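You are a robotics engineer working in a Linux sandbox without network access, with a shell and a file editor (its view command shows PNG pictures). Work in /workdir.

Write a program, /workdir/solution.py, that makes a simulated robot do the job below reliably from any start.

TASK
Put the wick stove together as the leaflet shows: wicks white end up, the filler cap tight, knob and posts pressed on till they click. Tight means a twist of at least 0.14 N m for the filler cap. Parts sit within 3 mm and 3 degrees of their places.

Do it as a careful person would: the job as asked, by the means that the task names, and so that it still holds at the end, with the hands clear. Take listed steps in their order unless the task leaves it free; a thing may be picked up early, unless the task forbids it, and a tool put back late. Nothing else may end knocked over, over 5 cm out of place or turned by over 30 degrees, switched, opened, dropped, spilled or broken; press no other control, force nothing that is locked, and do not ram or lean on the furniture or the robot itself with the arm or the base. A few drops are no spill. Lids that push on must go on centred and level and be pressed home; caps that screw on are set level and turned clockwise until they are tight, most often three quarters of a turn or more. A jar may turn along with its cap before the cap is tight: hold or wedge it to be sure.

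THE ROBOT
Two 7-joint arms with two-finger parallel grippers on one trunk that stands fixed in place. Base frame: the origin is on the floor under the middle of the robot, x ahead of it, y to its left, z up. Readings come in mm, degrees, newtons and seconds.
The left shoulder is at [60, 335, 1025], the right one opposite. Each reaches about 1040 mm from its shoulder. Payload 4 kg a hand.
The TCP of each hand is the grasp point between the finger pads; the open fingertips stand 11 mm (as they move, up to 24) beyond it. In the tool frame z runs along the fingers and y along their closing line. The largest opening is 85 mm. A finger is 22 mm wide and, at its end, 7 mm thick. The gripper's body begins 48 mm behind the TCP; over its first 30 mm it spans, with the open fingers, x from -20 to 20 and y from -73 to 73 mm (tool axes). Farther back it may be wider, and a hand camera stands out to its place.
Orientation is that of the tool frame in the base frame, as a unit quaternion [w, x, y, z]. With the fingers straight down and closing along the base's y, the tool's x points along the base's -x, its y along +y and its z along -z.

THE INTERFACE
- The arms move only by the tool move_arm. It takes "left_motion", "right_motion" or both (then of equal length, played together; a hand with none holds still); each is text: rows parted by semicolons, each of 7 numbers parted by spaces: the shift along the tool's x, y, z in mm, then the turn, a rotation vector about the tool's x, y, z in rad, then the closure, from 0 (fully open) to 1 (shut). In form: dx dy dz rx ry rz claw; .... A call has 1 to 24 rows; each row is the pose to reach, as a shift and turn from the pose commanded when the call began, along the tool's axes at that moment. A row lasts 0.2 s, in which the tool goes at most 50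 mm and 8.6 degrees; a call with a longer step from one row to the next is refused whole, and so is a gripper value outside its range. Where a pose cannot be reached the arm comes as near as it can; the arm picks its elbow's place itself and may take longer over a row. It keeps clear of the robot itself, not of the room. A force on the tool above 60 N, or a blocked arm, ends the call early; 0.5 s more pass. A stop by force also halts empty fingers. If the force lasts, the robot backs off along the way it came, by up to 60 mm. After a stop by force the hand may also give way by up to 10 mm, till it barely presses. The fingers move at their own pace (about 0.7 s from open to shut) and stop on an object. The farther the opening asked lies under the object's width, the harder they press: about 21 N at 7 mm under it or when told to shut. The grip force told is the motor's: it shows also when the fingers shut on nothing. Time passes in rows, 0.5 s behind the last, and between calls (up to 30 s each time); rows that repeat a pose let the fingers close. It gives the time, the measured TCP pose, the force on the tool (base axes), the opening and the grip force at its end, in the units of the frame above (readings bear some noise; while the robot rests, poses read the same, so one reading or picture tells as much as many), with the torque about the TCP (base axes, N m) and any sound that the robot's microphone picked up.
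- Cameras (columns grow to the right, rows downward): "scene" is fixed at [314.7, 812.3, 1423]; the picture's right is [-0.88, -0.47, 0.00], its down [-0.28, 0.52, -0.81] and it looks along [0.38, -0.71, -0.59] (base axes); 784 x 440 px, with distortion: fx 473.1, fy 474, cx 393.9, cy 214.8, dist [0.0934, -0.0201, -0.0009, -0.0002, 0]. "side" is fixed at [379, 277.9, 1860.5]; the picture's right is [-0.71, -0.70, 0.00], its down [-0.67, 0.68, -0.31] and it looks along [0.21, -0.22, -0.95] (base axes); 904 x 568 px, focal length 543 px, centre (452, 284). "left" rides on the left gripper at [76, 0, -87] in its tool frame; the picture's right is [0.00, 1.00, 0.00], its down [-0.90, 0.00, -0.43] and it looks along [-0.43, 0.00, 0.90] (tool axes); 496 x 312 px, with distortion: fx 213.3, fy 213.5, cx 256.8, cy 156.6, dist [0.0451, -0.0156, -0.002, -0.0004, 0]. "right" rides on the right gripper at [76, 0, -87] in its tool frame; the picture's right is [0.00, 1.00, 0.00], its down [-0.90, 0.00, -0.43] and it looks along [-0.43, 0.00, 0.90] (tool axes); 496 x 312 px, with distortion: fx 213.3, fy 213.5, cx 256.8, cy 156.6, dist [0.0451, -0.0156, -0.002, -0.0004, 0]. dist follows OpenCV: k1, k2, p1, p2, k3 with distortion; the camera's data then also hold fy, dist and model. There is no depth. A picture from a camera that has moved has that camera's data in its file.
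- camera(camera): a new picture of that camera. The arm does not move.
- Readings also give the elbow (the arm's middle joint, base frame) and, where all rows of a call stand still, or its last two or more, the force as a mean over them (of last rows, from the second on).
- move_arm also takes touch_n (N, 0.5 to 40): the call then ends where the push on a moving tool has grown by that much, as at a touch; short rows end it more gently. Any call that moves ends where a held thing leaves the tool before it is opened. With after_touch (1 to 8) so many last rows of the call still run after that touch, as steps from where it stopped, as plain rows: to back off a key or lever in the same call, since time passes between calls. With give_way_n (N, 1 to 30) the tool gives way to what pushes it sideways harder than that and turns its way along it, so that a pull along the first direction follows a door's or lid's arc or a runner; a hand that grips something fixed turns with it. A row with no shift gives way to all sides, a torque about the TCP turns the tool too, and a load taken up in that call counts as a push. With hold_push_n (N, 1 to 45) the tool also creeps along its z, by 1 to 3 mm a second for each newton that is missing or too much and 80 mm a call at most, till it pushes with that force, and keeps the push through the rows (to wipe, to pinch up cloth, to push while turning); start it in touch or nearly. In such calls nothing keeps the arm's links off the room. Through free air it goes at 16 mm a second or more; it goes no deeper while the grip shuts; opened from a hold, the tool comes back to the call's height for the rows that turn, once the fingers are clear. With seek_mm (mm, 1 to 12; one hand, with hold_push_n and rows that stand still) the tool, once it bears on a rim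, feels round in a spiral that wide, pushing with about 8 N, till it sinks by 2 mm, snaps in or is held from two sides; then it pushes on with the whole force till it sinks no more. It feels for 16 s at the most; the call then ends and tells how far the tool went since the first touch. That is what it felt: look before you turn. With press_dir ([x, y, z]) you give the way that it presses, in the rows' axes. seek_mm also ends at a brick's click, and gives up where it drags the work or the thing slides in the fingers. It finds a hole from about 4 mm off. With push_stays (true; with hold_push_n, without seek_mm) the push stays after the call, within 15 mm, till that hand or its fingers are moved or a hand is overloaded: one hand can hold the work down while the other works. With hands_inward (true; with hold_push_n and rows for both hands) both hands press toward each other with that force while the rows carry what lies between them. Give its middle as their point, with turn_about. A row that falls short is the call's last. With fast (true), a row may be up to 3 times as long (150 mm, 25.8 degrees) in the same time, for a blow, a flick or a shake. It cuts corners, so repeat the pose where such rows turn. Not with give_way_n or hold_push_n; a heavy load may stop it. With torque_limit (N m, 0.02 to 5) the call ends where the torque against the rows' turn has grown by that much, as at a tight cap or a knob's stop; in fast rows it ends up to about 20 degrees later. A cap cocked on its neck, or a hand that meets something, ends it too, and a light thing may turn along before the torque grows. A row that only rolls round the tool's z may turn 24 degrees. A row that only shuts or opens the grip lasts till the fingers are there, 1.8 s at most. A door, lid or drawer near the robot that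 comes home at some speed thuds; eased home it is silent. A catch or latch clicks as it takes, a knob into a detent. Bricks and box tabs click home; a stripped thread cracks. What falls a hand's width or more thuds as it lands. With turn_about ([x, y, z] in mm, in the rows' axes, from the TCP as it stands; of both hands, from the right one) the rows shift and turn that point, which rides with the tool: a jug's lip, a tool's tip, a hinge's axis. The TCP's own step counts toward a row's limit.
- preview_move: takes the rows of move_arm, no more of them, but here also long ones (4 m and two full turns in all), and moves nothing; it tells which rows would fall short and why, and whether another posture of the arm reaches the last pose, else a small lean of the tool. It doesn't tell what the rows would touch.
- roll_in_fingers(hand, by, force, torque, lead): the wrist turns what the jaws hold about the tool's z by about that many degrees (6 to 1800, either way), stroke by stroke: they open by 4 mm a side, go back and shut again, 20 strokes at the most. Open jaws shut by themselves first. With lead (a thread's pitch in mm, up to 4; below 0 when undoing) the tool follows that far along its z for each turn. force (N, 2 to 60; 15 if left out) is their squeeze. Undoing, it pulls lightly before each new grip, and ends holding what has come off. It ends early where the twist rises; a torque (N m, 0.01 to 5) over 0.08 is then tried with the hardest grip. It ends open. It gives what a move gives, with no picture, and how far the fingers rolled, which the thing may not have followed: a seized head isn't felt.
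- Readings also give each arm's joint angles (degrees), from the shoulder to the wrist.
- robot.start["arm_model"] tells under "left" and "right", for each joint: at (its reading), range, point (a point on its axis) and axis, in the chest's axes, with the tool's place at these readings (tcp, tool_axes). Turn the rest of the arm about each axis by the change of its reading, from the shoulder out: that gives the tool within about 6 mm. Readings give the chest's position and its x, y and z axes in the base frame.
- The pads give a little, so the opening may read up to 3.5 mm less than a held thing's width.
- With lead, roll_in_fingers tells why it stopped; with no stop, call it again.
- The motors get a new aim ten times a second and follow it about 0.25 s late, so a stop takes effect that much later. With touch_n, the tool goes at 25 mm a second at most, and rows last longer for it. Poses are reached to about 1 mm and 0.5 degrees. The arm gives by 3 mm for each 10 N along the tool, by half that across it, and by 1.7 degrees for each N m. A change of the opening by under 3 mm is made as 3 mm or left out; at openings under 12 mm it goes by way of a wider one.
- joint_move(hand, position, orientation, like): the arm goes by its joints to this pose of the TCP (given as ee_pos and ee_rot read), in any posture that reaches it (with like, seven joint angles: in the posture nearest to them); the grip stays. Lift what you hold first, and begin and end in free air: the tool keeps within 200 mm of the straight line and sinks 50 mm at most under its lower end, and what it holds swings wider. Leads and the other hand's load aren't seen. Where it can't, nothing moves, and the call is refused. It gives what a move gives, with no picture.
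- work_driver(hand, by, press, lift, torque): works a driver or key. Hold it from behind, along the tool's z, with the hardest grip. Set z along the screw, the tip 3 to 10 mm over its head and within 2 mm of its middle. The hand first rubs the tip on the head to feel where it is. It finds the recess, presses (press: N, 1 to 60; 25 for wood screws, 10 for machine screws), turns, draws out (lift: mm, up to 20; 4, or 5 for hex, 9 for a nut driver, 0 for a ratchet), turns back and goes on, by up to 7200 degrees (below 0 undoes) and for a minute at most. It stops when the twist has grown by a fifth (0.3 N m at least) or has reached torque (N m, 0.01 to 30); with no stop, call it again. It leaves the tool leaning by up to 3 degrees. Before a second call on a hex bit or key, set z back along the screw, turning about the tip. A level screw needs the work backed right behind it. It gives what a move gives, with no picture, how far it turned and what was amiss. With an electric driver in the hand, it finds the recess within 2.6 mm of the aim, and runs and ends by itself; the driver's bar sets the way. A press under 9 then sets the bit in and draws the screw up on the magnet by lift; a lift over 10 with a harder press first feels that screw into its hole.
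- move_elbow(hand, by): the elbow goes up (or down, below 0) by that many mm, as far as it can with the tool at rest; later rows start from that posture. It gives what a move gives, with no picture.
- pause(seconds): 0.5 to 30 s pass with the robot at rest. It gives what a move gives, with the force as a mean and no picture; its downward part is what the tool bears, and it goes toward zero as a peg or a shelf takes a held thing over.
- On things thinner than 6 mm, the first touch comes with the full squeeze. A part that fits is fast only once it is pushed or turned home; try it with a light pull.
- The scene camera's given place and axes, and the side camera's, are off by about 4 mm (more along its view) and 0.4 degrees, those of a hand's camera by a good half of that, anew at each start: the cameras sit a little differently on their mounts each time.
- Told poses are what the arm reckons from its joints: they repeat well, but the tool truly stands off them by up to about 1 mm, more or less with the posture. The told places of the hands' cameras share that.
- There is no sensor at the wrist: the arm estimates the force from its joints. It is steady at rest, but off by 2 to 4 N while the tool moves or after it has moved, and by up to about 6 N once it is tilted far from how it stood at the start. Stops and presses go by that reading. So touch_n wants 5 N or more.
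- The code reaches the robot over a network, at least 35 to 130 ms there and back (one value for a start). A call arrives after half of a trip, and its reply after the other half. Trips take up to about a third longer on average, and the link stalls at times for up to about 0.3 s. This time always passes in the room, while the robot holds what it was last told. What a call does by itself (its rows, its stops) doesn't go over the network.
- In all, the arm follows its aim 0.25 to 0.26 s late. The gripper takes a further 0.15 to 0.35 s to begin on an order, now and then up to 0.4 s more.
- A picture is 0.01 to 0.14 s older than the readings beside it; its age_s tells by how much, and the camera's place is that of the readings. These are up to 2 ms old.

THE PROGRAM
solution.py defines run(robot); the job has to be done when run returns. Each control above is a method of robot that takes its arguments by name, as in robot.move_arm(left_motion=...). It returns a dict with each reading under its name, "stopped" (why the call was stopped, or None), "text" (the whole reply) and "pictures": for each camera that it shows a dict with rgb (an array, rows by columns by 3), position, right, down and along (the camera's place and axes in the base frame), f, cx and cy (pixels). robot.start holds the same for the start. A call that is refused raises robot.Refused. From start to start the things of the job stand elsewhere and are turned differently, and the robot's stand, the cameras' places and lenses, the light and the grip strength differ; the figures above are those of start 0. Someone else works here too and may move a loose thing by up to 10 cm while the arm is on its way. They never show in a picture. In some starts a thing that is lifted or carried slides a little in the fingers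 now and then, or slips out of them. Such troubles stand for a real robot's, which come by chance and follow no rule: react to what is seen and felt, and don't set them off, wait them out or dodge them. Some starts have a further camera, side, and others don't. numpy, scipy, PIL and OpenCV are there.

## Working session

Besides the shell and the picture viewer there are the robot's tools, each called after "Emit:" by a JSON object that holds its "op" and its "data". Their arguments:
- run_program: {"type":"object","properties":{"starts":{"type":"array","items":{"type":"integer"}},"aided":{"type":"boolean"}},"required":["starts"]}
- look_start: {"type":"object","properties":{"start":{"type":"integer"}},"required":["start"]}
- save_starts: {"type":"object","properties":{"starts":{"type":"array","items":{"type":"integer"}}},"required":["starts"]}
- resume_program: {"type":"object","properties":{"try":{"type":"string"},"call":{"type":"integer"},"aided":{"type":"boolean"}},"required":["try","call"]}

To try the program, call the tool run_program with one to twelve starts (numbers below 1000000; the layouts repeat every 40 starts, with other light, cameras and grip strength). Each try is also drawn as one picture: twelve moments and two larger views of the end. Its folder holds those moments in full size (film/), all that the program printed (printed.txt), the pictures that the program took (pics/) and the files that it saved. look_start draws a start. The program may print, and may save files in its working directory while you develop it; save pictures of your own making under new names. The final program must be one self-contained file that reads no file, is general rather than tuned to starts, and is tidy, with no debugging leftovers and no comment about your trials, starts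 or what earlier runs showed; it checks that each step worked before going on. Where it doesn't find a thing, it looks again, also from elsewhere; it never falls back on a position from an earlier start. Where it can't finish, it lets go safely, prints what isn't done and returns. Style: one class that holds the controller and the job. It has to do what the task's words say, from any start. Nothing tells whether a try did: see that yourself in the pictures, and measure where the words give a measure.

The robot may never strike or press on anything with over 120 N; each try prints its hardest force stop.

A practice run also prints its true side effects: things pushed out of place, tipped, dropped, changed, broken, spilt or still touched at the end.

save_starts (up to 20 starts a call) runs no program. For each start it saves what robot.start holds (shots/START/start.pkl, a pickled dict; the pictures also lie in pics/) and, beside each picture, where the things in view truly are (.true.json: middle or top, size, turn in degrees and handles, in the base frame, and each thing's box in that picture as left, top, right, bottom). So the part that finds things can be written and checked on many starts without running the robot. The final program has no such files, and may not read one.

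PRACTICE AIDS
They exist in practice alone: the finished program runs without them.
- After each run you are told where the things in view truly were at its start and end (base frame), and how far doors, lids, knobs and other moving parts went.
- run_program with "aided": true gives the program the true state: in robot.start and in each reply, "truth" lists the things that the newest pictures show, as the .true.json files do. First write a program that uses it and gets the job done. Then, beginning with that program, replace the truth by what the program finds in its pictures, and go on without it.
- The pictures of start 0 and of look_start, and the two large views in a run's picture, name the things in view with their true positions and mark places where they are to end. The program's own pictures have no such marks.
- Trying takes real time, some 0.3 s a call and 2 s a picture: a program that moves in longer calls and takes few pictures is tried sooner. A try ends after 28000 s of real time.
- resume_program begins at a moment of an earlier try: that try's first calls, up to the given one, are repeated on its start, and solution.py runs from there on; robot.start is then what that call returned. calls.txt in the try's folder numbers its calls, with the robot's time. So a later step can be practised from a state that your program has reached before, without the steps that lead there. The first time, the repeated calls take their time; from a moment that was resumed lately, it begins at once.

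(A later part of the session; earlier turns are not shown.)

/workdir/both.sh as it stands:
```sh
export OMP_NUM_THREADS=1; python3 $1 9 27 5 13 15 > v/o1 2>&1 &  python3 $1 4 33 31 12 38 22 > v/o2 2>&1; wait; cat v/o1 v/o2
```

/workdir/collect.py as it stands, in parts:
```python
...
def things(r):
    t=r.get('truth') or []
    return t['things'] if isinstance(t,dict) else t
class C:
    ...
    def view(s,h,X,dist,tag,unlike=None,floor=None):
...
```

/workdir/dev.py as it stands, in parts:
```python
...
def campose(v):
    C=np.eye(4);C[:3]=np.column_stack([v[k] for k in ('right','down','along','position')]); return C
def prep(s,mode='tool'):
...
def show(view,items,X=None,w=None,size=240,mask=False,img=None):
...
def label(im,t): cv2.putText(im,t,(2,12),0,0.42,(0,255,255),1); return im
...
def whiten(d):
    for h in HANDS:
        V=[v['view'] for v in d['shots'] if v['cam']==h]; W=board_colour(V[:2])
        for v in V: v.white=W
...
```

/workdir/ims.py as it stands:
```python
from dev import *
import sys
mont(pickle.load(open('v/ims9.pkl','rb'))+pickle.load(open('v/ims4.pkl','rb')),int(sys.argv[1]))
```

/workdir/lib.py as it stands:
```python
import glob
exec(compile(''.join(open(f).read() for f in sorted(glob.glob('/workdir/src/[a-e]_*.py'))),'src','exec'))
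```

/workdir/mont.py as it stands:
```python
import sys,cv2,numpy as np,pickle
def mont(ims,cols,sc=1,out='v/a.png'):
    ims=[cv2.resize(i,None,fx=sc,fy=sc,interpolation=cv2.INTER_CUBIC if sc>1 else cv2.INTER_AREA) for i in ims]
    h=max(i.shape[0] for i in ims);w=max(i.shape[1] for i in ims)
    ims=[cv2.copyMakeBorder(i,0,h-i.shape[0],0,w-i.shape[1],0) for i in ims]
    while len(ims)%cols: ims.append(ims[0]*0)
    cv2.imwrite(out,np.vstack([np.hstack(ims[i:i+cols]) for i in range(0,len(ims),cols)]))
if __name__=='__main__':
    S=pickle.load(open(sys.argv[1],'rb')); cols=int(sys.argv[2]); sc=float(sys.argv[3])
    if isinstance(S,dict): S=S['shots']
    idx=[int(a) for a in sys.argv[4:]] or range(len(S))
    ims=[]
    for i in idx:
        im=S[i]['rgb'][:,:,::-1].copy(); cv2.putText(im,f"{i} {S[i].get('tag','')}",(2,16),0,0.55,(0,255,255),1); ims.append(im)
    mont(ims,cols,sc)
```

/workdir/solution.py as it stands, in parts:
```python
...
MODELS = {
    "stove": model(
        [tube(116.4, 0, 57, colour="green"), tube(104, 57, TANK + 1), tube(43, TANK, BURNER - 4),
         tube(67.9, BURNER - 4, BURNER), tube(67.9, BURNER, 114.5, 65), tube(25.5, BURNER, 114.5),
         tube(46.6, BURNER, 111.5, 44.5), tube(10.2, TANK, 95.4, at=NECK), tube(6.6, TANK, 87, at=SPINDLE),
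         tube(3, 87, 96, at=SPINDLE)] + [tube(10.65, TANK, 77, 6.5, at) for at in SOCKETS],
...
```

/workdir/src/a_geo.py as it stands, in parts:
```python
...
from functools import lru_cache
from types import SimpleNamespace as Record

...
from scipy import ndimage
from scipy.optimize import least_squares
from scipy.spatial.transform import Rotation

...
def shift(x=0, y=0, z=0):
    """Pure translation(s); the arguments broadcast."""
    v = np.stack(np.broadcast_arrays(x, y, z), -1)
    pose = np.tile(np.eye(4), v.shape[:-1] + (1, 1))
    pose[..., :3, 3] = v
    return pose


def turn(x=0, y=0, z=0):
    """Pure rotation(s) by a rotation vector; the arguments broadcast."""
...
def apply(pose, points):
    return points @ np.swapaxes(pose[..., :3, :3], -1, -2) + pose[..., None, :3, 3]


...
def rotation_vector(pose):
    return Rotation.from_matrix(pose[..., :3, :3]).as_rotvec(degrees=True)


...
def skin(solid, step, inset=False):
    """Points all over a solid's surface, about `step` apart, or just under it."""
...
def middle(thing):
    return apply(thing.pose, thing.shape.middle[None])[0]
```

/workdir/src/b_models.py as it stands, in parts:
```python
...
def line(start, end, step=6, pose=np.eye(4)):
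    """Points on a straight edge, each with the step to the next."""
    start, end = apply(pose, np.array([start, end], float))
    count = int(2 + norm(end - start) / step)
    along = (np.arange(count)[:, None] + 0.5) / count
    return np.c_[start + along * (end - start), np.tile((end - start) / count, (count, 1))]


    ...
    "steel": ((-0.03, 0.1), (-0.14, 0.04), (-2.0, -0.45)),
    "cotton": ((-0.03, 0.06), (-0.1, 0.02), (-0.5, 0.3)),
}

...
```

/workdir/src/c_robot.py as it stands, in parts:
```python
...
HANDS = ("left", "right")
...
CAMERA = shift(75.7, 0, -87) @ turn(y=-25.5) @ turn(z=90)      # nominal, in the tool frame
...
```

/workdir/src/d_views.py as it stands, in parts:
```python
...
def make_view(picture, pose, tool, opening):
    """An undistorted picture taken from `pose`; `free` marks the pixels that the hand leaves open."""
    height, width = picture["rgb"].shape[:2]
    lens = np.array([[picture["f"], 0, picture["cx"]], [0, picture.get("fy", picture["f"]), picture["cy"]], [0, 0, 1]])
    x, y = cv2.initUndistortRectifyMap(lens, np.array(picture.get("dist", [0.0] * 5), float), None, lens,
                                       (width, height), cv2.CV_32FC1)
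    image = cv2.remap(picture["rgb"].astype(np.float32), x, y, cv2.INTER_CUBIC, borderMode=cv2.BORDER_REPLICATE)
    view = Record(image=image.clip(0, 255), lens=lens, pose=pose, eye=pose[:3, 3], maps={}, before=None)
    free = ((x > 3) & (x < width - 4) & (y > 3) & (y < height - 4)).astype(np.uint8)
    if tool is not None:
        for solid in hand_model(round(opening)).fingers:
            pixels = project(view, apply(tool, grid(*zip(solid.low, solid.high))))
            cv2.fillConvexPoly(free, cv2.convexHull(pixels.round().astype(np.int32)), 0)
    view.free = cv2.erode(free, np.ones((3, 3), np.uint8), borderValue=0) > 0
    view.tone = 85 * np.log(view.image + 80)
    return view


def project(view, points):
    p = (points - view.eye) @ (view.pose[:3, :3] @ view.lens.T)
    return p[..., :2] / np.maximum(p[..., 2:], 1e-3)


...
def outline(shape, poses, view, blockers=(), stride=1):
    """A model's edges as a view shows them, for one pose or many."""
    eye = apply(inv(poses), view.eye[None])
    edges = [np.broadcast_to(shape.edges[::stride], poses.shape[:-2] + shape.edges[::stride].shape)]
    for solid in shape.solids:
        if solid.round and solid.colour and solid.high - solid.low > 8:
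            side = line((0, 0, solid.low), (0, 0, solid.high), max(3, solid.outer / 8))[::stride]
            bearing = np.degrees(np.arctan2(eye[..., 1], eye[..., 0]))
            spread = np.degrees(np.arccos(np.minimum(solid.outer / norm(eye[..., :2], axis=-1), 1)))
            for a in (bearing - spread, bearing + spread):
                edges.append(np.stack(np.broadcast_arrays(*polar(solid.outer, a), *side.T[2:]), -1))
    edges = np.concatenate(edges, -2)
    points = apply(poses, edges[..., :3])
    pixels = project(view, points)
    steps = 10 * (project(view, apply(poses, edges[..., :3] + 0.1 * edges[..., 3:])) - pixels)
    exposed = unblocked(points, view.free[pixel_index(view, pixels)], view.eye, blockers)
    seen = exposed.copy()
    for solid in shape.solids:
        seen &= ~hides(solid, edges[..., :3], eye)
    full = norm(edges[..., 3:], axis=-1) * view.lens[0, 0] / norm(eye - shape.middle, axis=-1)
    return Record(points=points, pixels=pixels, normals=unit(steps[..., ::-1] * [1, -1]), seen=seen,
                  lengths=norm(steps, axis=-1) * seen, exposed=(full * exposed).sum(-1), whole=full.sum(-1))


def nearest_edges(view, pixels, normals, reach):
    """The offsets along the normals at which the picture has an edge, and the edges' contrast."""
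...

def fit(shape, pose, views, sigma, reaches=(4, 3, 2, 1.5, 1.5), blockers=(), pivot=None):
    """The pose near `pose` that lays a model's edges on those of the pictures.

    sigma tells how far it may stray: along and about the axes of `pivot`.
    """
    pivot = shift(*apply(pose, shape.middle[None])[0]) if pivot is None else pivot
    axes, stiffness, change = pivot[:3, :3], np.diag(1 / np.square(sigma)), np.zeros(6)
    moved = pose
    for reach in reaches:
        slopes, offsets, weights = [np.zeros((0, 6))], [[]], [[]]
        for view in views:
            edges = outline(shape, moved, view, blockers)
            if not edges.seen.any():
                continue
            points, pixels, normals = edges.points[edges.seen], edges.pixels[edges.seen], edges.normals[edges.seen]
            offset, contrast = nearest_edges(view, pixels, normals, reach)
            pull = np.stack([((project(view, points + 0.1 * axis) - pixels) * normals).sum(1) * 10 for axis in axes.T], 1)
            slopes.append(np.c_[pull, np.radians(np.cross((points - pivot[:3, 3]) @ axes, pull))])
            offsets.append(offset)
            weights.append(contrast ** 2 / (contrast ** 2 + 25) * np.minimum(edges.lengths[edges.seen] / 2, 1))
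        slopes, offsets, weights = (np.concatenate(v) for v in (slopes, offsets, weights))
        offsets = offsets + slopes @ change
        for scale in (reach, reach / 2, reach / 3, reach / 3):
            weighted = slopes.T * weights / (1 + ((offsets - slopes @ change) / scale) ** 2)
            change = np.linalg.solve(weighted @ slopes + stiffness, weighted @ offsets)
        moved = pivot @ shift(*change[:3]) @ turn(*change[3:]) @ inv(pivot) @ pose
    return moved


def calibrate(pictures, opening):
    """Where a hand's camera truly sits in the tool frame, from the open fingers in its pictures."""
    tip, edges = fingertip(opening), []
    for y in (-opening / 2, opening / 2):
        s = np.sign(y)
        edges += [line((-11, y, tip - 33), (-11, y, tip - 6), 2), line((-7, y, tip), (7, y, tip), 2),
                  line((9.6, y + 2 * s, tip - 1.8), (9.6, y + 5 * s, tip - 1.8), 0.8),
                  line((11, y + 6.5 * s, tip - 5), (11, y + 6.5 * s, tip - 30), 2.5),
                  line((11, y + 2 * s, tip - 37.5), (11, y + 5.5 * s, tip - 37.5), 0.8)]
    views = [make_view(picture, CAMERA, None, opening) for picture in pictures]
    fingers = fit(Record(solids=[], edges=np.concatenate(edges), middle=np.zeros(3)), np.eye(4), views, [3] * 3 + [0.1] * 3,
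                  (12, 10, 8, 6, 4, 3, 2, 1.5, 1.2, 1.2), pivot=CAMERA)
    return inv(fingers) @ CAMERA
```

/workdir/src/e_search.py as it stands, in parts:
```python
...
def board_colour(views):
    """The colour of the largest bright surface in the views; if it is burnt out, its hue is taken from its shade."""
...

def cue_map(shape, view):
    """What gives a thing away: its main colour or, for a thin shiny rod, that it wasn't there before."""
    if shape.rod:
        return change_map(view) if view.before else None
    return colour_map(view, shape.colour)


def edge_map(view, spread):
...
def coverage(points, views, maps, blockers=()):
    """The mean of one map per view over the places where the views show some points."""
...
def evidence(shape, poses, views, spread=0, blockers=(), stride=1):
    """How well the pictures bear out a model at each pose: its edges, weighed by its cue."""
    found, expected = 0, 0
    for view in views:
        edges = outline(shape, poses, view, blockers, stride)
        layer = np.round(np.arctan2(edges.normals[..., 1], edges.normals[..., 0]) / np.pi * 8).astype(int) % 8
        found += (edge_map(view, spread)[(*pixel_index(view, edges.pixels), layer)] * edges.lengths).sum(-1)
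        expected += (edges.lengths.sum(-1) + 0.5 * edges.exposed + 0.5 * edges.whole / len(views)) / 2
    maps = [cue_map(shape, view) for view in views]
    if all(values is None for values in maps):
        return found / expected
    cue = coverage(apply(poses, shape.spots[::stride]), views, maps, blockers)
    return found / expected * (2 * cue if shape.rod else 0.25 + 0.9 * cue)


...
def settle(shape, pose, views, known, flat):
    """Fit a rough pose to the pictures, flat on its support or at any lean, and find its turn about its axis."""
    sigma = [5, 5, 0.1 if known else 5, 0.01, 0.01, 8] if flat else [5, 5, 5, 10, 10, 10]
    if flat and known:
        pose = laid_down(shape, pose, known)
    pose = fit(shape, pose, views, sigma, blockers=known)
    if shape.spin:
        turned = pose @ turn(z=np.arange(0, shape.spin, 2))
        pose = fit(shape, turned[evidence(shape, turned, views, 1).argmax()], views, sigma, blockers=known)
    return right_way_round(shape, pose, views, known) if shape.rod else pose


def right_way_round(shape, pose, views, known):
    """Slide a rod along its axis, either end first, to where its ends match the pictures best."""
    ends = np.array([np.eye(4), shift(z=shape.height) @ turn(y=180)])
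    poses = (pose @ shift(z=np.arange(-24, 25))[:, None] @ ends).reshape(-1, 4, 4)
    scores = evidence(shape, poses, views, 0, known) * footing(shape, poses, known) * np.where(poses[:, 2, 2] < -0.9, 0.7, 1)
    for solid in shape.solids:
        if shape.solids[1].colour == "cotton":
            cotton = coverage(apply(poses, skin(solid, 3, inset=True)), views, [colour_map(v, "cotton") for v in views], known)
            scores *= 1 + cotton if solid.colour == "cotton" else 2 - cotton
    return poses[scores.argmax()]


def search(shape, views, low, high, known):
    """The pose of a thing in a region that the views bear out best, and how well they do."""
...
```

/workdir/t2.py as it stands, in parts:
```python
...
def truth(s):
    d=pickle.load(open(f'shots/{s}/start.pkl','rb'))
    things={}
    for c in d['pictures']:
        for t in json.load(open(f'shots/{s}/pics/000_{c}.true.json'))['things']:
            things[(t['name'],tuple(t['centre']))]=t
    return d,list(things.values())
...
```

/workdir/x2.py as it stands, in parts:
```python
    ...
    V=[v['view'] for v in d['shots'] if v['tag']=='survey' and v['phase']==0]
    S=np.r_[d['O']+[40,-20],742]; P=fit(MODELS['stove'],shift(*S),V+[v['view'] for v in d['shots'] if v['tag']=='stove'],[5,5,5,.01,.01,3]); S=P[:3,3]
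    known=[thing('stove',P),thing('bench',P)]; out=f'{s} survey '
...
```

View /workdir/v/a.png

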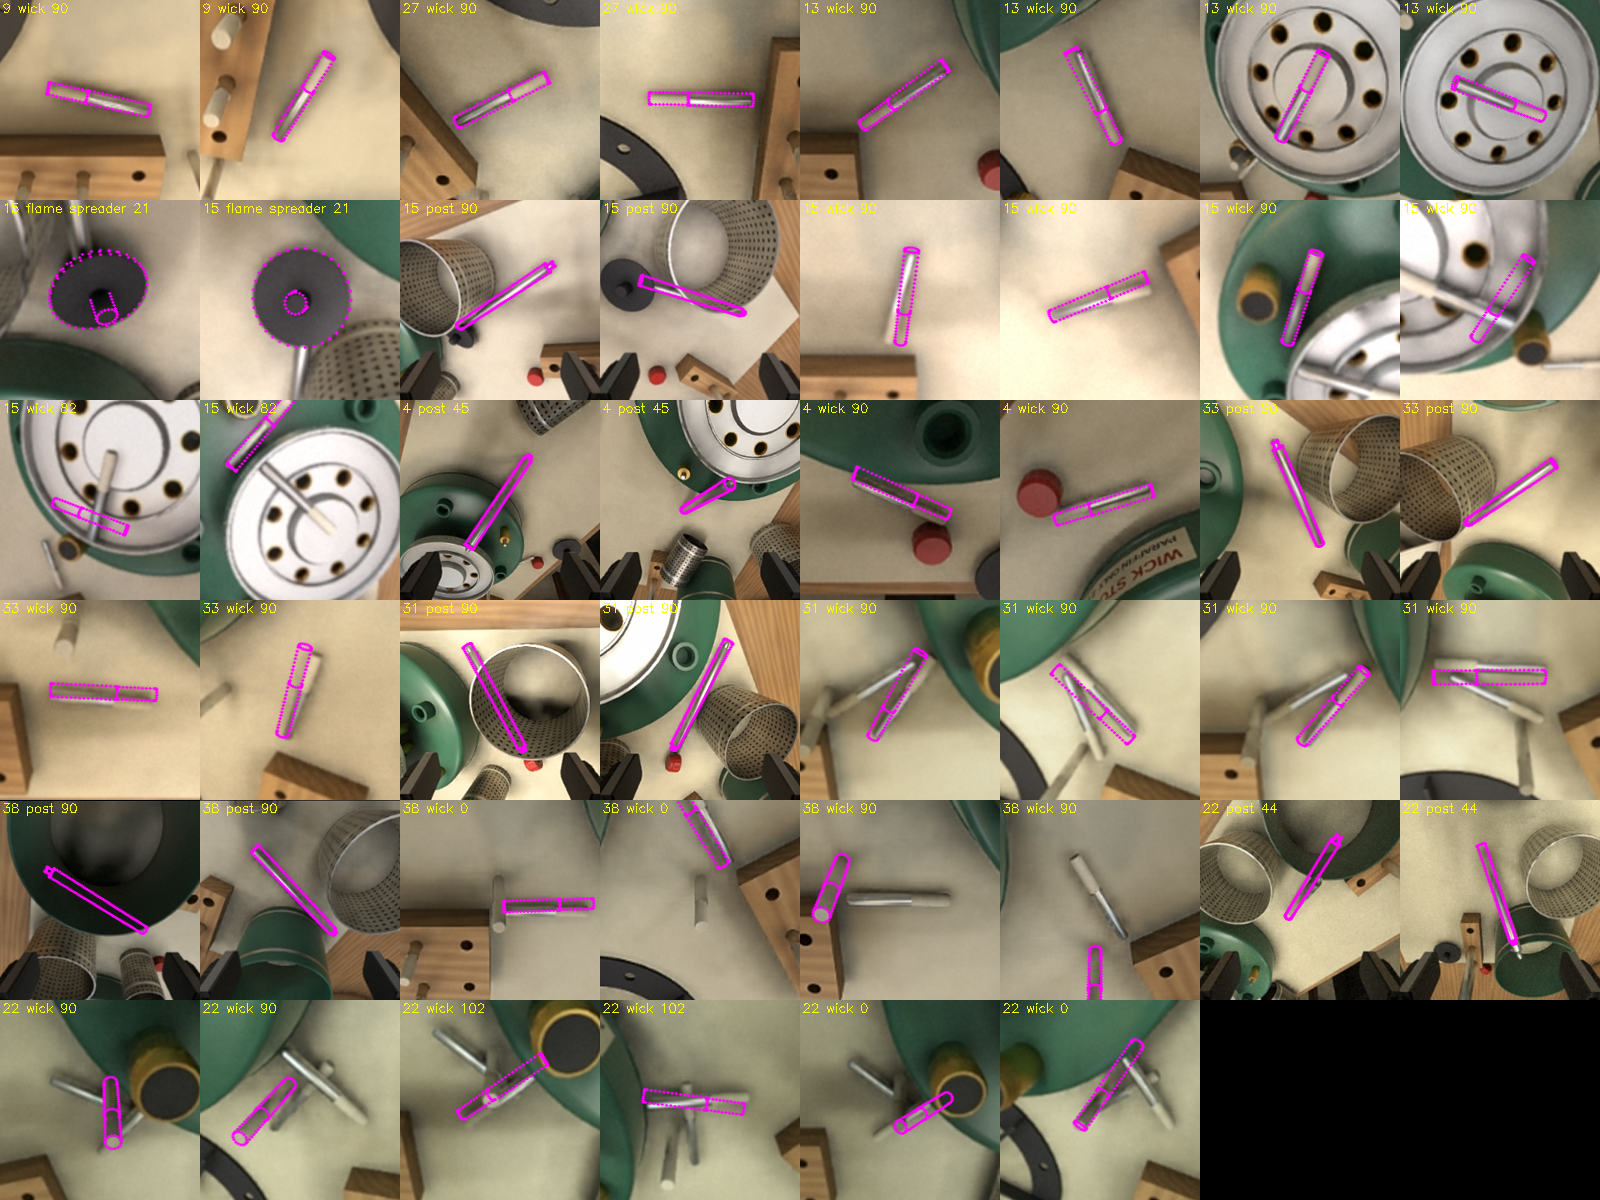

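```bash
cd /workdir; cat > x5.py <<'EOF'
from dev import *
ims=[];GT=[]
for s in (9,27,13,15,4,33,31,38,22):
    d=prep(s); whiten(d); T=[]
    for v in d['shots']:
        t=v.get('of')
        if v.get('phase')==1 and t and t['name']=='stove wick' and t['tilt']>80 and not any(t is u for u in T): T.append(t)
    for t in T[:1+(s in(13,15))]:
        row=[]
        for v in [v for v in d['shots'] if v.get('of') is t][:1+(s in (15,4,33,13))]:
            w=v['view']; c=np.array(t['centre']); im=w.image
            r,g,b=np.log((cv2.GaussianBlur(im,(0,0),0.8)+8)/(w.white+8)).transpose(2,0,1)
            a=show(w,[],c,85,190); cv2.circle(a,(95,95),1,(0,0,255),-1)
            ims+=[label(a,str(s)),show(w,[],c,85,190,img=(0.5+3*(b-r)).clip(0,1))]
mont(ims,8)
EOF
python3 x5.py
```

```text
(no output)
```

View /workdir/v/a.png

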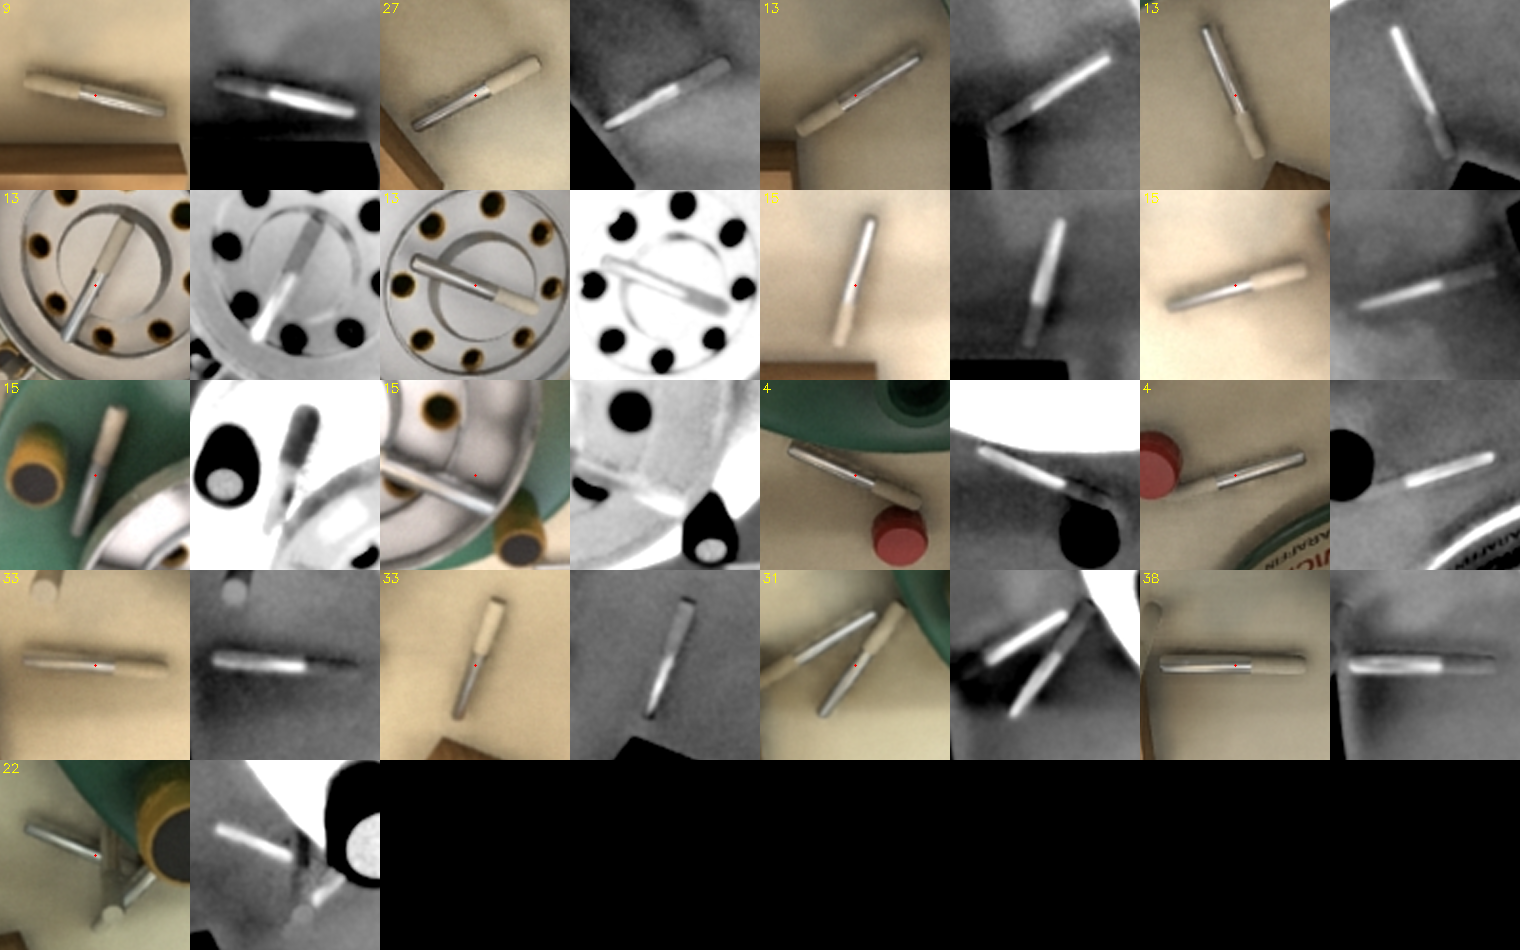

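```bash
cd /workdir; python3 - <<'EOF'
s=open('src/d_views.py').read()
s=s.replace("    view.tone = 85 * np.log(view.image + 80)\n","""    tone = 85 * np.log(view.image + 80)
    grey = tone.mean(2, keepdims=True)
    view.tone = 0.8 * grey + 2.5 * (tone - grey)
""")
open('src/d_views.py','w').write(s)
s=open('src/e_search.py').read()
i=s.index("    for solid in shape.solids:\n        if shape.solids[1]"); j=s.index("    return poses[scores.argmax()]\n")
s=s[:i]+'''    blueness = [view.tone[..., 2] - view.tone[..., 0] for view in views]
    body, top = (coverage(apply(poses, skin(solid, 2.5, inset=True)), views, blueness, known) for solid in shape.solids)
    if shape.solids[1].colour == "cotton":
        scores *= 1 + np.tanh((body - top) / 20) * (1 - poses[:, 2, 2] ** 2)
'''+s[j:]
open('src/e_search.py','w').write(s)
s=open('src/b_models.py').read()
s=s.replace('''    "cotton": ((-0.03, 0.06), (-0.1, 0.02), (-0.5, 0.3)),\n''','')
open('src/b_models.py','w').write(s)
EOF
sh both.sh x4.py | grep err; python3 ims.py 10;  sh both.sh x2.py
```

```text
5 wick     z0 T0 0.51 0.47 3s  C err [25.16  5.77  0.84] tilt 0/0
5 wick     z0 T0 0.51 0.46 4s  C err [-25.01  -4.29   0.74] tilt 0/0
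5 wick     z116 T0 0.50 0.56 4s S err [  0.9    1.13 -12.34] tilt 0/0 
13 wick     z-2 T90 0.40 0.35 3s S err [-78.06  38.7   54.41] tilt 13/90 
15 post     z-1 T90 0.47 0.28 7s  C err [ 2.53 -4.53  3.37] tilt 96/90
15 wick     z109 T82 0.29 0.33 5s  C err [-13.03  35.89 -44.08] tilt 90/82
4 post     z-1 T45 0.33 0.27 8s  C err [ 0.17 -2.67 -2.74] tilt 135/45
4 wick     z-1 T90 0.35 0.34 4s  C err [ 4.77 -2.05 -0.15] tilt 90/90
33 wick     z0 T90 0.44 0.41 4s  C err [ 4.24 -0.6   0.87] tilt 90/90
31 post     z-1 T90 0.50 0.45 8s  C err [-1.84  4.84  2.33] tilt 90/90
31 wick     z-1 T90 0.27 0.30 4s  C err [4.52 3.24 2.19] tilt 90/90
31 wick     z-1 T90 0.25 0.29 3s  C err [-2.78 22.32 28.59] tilt 4/90
38 post     z-1 T90 0.35 0.44 7s  C err [-1.16  4.89 -0.21] tilt 90/90
38 wick     z0 T0 0.54 0.48 4s  C err [-19.09 -31.85 -28.11] tilt 90/0
38 wick     z-2 T90 0.53 0.54 4s  C err [23.91 34.52 26.85] tilt 0/90
22 post     z-2 T44 0.30 0.22 7s S err [ -3.72 -13.21 -34.2 ] tilt 76/44 C err [ -0.48 -16.74 -33.92] tilt 107/44
22 wick     z0 T90 0.35 0.31 4s S err [-27.05 -94.03  25.25] tilt 17/102 C err [ 7.8  -8.76 28.33] tilt 0/90
22 wick     z-1 T102 0.35 0.27 4s S err [-27.05 -94.03  25.25] tilt 17/102 C err [ 5.98  0.18 -4.65] tilt 90/102
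22 wick     z0 T0 0.34 0.23 4s S err [-26.08 -93.52  26.62] tilt 20/102 C err [ -3.49 -10.92  -2.26] tilt 21/0
 C 9 outer chimney 0.12 err [-10.99  19.5    0.06] tilt 0/0
9 survey 0.57 0.45 0.42 0.54 0.31 0.49 0.51 0.31 0.54  close 0.38 0.55 0.12 0.39 0.45 0.32 0.39 
27 survey 0.60 0.38 0.40 0.56 0.45 0.36 0.57 0.50 0.63  close 0.39 0.52 0.35 0.27 0.45 0.29 0.52 
5 survey 0.60 0.48 0.28 0.50 0.44 0.43 0.48 0.43 0.38  close 0.32 0.46 0.38 0.38 0.46 0.29 0.27 
13 survey 0.59 0.34 0.38 0.60 0.43 0.34 0.30 0.48 0.65  close 0.34 0.54 0.39 0.35 0.37 0.41 0.50 
15 survey 0.55 0.44 0.34 0.50 0.43 0.42 0.53 0.45 0.57  close 0.28 0.48 0.39 0.40 0.40 0.26 0.50 
4 survey 0.58 0.39 0.48 0.56 0.33 0.52 0.44 0.48 0.63  close 0.37 0.46 0.26 0.43 0.46 0.31 0.55 
 C 33 flame spreader 0.36 err [ 0.4   1.49 -3.68] tilt 20/22
33 survey 0.56 0.46 0.42 0.39 0.35 0.48 0.30 0.23 0.56  close 0.37 0.45 0.33 0.38 0.36 0.32 0.42 
 S 31 pan support 0.29 err [  2.99   0.01 -14.02] tilt 179/0
 S 31 filler cap 0.19 err [ 6.46 -7.25  3.3 ] tilt 76/26
31 survey 0.44 0.45 0.27 0.29 0.36 0.36 0.54 0.19 0.52  close 0.34 0.46 0.42 0.35 0.47 0.29 0.55 
12 survey 0.60 0.38 0.40 0.57 0.42 0.44 0.62 0.53 0.69  close 0.33 0.58 0.33 0.37 0.47 0.28 0.54 
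38 survey 0.60 0.28 0.41 0.61 0.48 0.50 0.52 0.37 0.56  close 0.38 0.55 0.38 0.39 0.44 0.35 0.47 
 C 22 knob 0.25 err [-0.85 -1.2   3.41] tilt 101/86
22 survey 0.53 0.42 0.31 0.50 0.35 0.44 0.41 0.31 0.36  close 0.33 0.50 0.33 0.35 0.46 0.26 0.25 
```

View /workdir/v/a.png

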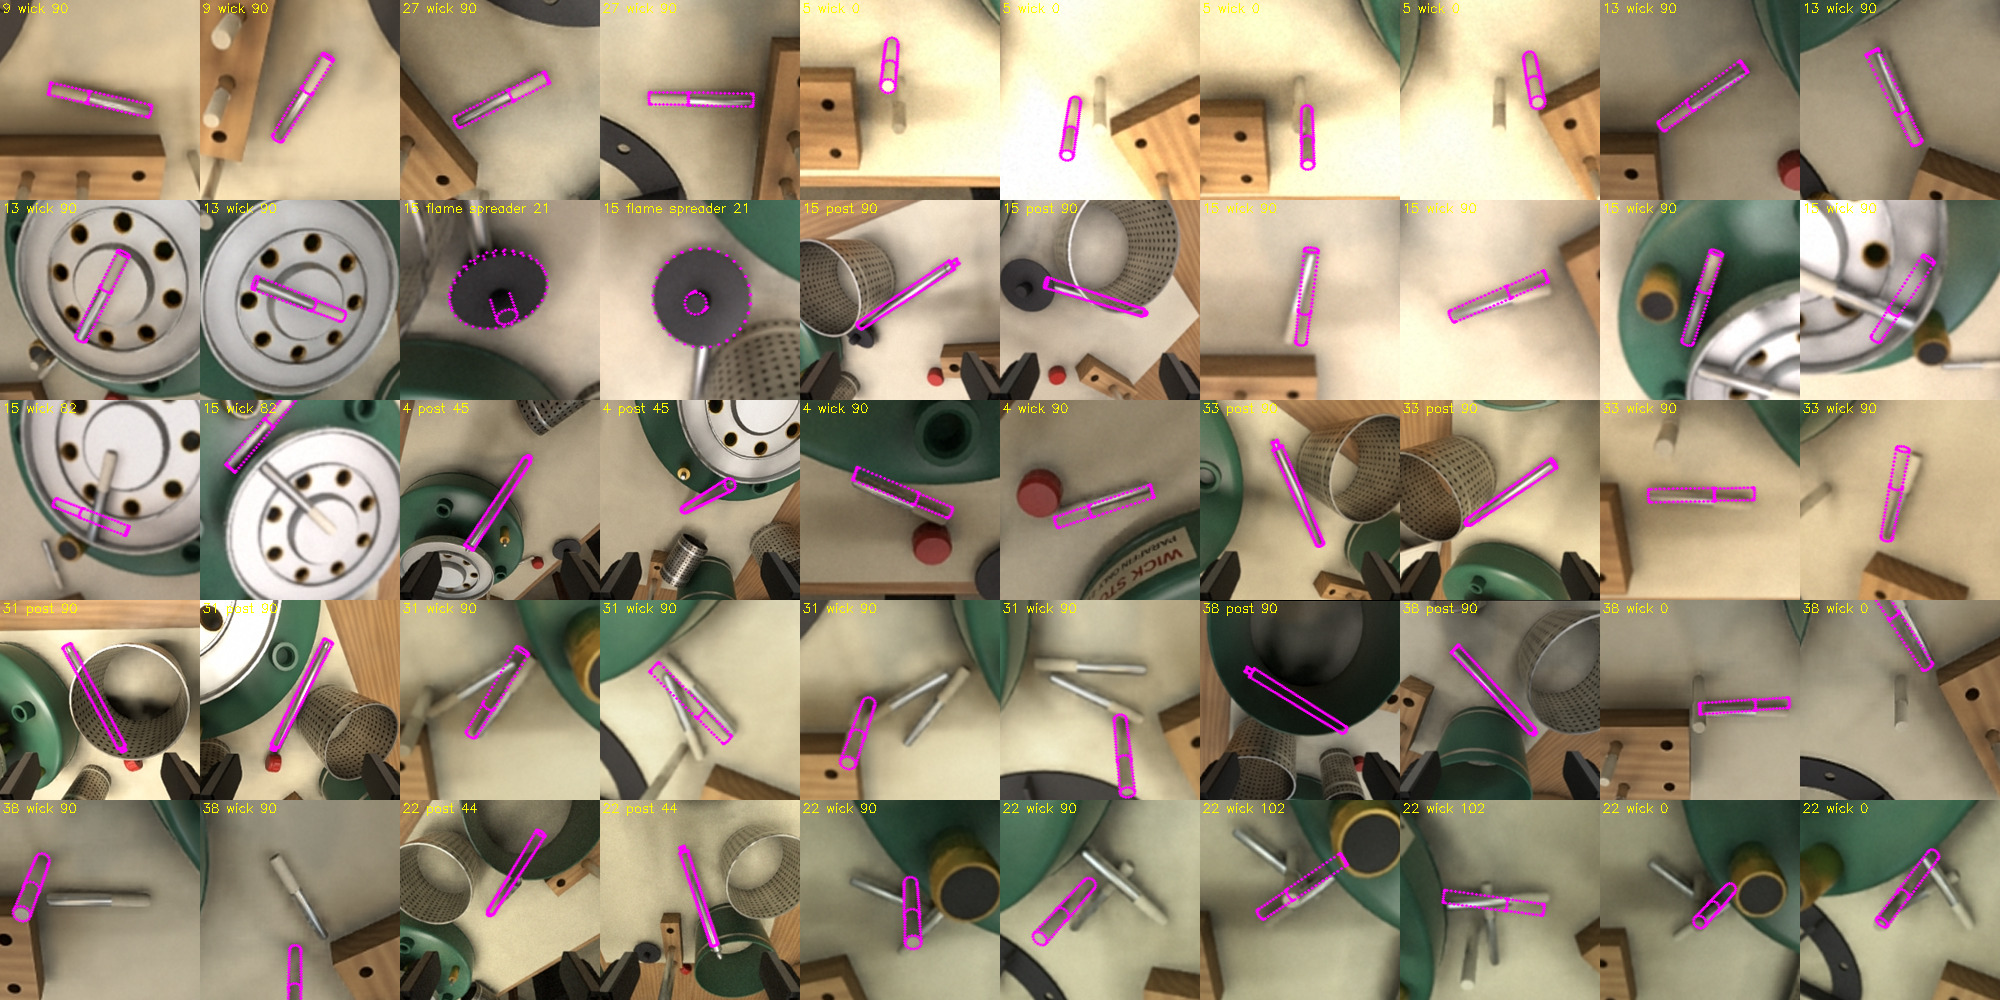

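```bash
cd /workdir; python3 - <<'EOF'
s=open('src/d_views.py').read()
i=s.index('def fit('); j=s.index('def calibrate')
s=s[:i]+'''def fit(things, views, sigma, reaches=(4, 3, 2, 1.5, 1.5), blockers=(), pivot=None):
    """The small common motion of some things that lays their edges on those of the pictures.

    sigma tells how far they may stray: along and about the axes of `pivot`.
    """
    pivot = shift(*middle(things[0])) if pivot is None else pivot
    axes, stiffness, change = pivot[:3, :3], np.diag(1 / np.square(sigma)), np.zeros(6)
    motion = np.eye(4)
    for reach in reaches:
        slopes, offsets, weights = [np.zeros((0, 6))], [[]], [[]]
        for view, thing in product(views, things):
            edges = outline(thing.shape, motion @ thing.pose, view, [other for other in blockers if other is not thing])
            if not edges.seen.any():
                continue
            points, pixels, normals = edges.points[edges.seen], edges.pixels[edges.seen], edges.normals[edges.seen]
            offset, contrast = nearest_edges(view, pixels, normals, reach)
            pull = np.stack([((project(view, points + 0.1 * axis) - pixels) * normals).sum(1) * 10 for axis in axes.T], 1)
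            slopes.append(np.c_[pull, np.radians(np.cross((points - pivot[:3, 3]) @ axes, pull))])
            offsets.append(offset)
            weights.append(contrast ** 2 / (contrast ** 2 + 25) * np.minimum(edges.lengths[edges.seen] / 2, 1))
        slopes, offsets, weights = (np.concatenate(v) for v in (slopes, offsets, weights))
        offsets = offsets + slopes @ change
        for scale in (reach, reach / 2, reach / 3, reach / 3):
            weighted = slopes.T * weights / (1 + ((offsets - slopes @ change) / scale) ** 2)
            change = np.linalg.solve(weighted @ slopes + stiffness, weighted @ offsets)
        motion = pivot @ shift(*change[:3]) @ turn(*change[3:]) @ inv(pivot)
    return motion


def fitted(shape, pose, views, sigma, **options):
    return fit([Record(shape=shape, pose=pose)], views, sigma, **options) @ pose


'''+s[j:]
s=s.replace('''    fingers = fit(Record(solids=[], edges=np.concatenate(edges), middle=np.zeros(3)), np.eye(4), views, [3] * 3 + [0.1] * 3,
                  (12, 10, 8, 6, 4, 3, 2, 1.5, 1.2, 1.2), pivot=CAMERA)
    return inv(fingers) @ CAMERA''','''    fingers = Record(solids=[], edges=np.concatenate(edges), middle=np.zeros(3))
    return inv(fitted(fingers, np.eye(4), views, [3] * 3 + [0.1] * 3, pivot=CAMERA,
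                      reaches=(12, 10, 8, 6, 4, 3, 2, 1.5, 1.2, 1.2))) @ CAMERA''')
open('src/d_views.py','w').write(s)
s=open('src/e_search.py').read()
s=s.replace("pose = fit(shape","pose = fitted(shape")
s=s.replace("* np.where(poses[:, 2, 2] < -0.9, 0.7, 1)","* (1 + 0.2 * poses[:, 2, 2])")
s=s.replace('''def cue_map(''','''def sheen_map(view):
    """How much bluer each pixel is than its surroundings, from 0 to 1: steel that lies flat mirrors the ceiling."""
    if "sheen" not in view.maps:
        blue = (128 + 2 * cv2.GaussianBlur(view.tone[..., 2] - view.tone[..., 0], (0, 0), 0.7)).clip(0, 255)
        excess = np.maximum(blue - cv2.medianBlur(blue.astype(np.uint8), 23) - 6, 0)
        view.maps["sheen"] = excess / (excess + 25)
    return view.maps["sheen"]


def cue_map(''')
s=s.replace('''    maps = [cue_map(shape, view) for view in views]
    if all(''','''    if shape.rod:
        steel = apply(poses, line((0, 0, 0), (0, 0, shape.solids[0].high), 3)[:, :3])
        found *= 1 + coverage(steel, views, [sheen_map(view) for view in views], blockers) * (1 - poses[..., 2, 2] ** 2)
    maps = [cue_map(shape, view) for view in views]
    if all(''')
open('src/e_search.py','w').write(s)
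s=open('src/a_geo.py').read()
s=s.replace("from types import","from itertools import product\nfrom types import").replace("from scipy.optimize import least_squares\n","")
open('src/a_geo.py','w').write(s)
EOF
sed -i "s/P=fit(MODELS/P=fitted(MODELS/" x2.py
cat > x6.py <<'EOF'
from dev import *
from t2 import truth
import sys,time
out=''
for s in range(int(sys.argv[1]),40,2):
    d,T=truth(s); W=[t['centre'] for t in T if t['name']=='stove wick']
    V=[]
    for c,p in d['pictures'].items():
        if c=='side': continue
        tool=campose(p)@inv(CAMERA) if c in HANDS else None
        v=make_view(p,campose(p),tool,85); v.white=board_colour([v]); V.append(v)
    t0=time.time(); P,sc=search(MODELS['stove'],V,[400,-350,690],[950,350,790],[])
    S=np.array([max(w[0] for w in W)+140,0,742]); posts=[t['centre'] for t in T if t['name']=='support post']
    e=P[:3,3]-S; out+=f"{s}:{sc:.2f} {e[0]:.0f},{(P[1,3]+236+18-np.array(W)[:,1]+18)[0]%36-18:.0f},{e[2]:.0f} y{rotation_vector(P)[2]:.0f} | "
print(out,time.time()-t0)
EOF
export OMP_NUM_THREADS=1; python3 x6.py 0 > v/o1 & python3 x6.py 1 > v/o2; wait; cat v/o1 v/o2; sh both.sh x4.py | grep err | grep -v '^22\|^38 w\|^5 w'
```

```text
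0:0.27 -1,0,1 y0 | 2:0.31 -0,-6,-2 y0 | 4:0.38 -2,-2,-2 y0 | 6:0.34 -2,-1,2 y-0 | 8:0.34 -1,1,2 y-1 | 10:0.29 0,-2,2 y-0 | 12:0.32 -1,2,2 y-1 | 14:0.39 -1,-0,-0 y-0 | 16:0.29 -0,-0,-4 y1 | 18:0.34 0,-3,0 y0 | 20:0.29 -2,-2,0 y1 | 22:0.31 0,-1,-2 y0 | 24:0.31 -4,-2,1 y0 | 26:0.29 -0,1,-2 y0 | 28:0.32 -1,-1,-1 y-0 | 30:0.21 -3,-1,-2 y1 | 32:0.26 -0,-2,3 y-0 | 34:0.27 -3,0,-1 y44 | 36:0.33 -3,2,5 y-118 | 38:0.29 -1,4,-4 y0 |  4.970374584197998
1:0.31 -4,-3,2 y-1 | 3:0.23 0,-3,-4 y-1 | 5:0.19 -2,-0,-1 y-62 | 7:0.30 4,-4,-6 y-2 | 9:0.21 -1,3,-3 y-121 | 11:0.31 -1,3,-4 y1 | 13:0.22 3,-2,-2 y0 | 15:0.24 3,-2,-3 y-90 | 17:0.32 -3,-3,1 y-0 | 19:0.24 15,-2,-10 y0 | 21:0.29 -5,-0,4 y0 | 23:0.35 2,2,-4 y-0 | 25:0.37 -0,-1,1 y-0 | 27:0.31 5,4,-3 y-118 | 29:0.31 -1,-3,-1 y-0 | 31:0.26 -0,-0,-4 y-1 | 33:0.32 -4,1,3 y0 | 35:0.38 -2,-0,1 y-1 | 37:0.39 -1,1,-3 y0 | 39:0.35 -0,-3,1 y0 |  5.243900775909424
15 wick     z60 T90 0.36 0.61 5s S err [ -2.26   2.51 -11.45] tilt 96/82 
15 wick     z109 T82 0.35 0.42 5s  C err [-13.49  37.81 -44.71] tilt 90/82
4 post     z-1 T45 0.27 0.27 9s S err [  7.39 -25.87  47.84] tilt 82/45 
4 wick     z-1 T90 0.35 0.36 4s  C err [ 4.65 -1.76 -0.31] tilt 90/90
33 wick     z0 T90 0.57 0.51 5s  C err [ 3.8  -0.79  0.3 ] tilt 90/90
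31 post     z-1 T90 0.59 0.55 8s  C err [-6.23  0.64  1.98] tilt 90/90
31 wick     z0 T0 0.44 0.41 3s  C err [  4.8  -25.01 -25.99] tilt 90/0
31 wick     z-1 T90 0.33 0.43 4s  C err [-1.5  24.94 28.09] tilt 0/90
38 post     z-1 T90 0.51 0.57 8s  C err [-1.1   4.96 -0.22] tilt 90/90
```

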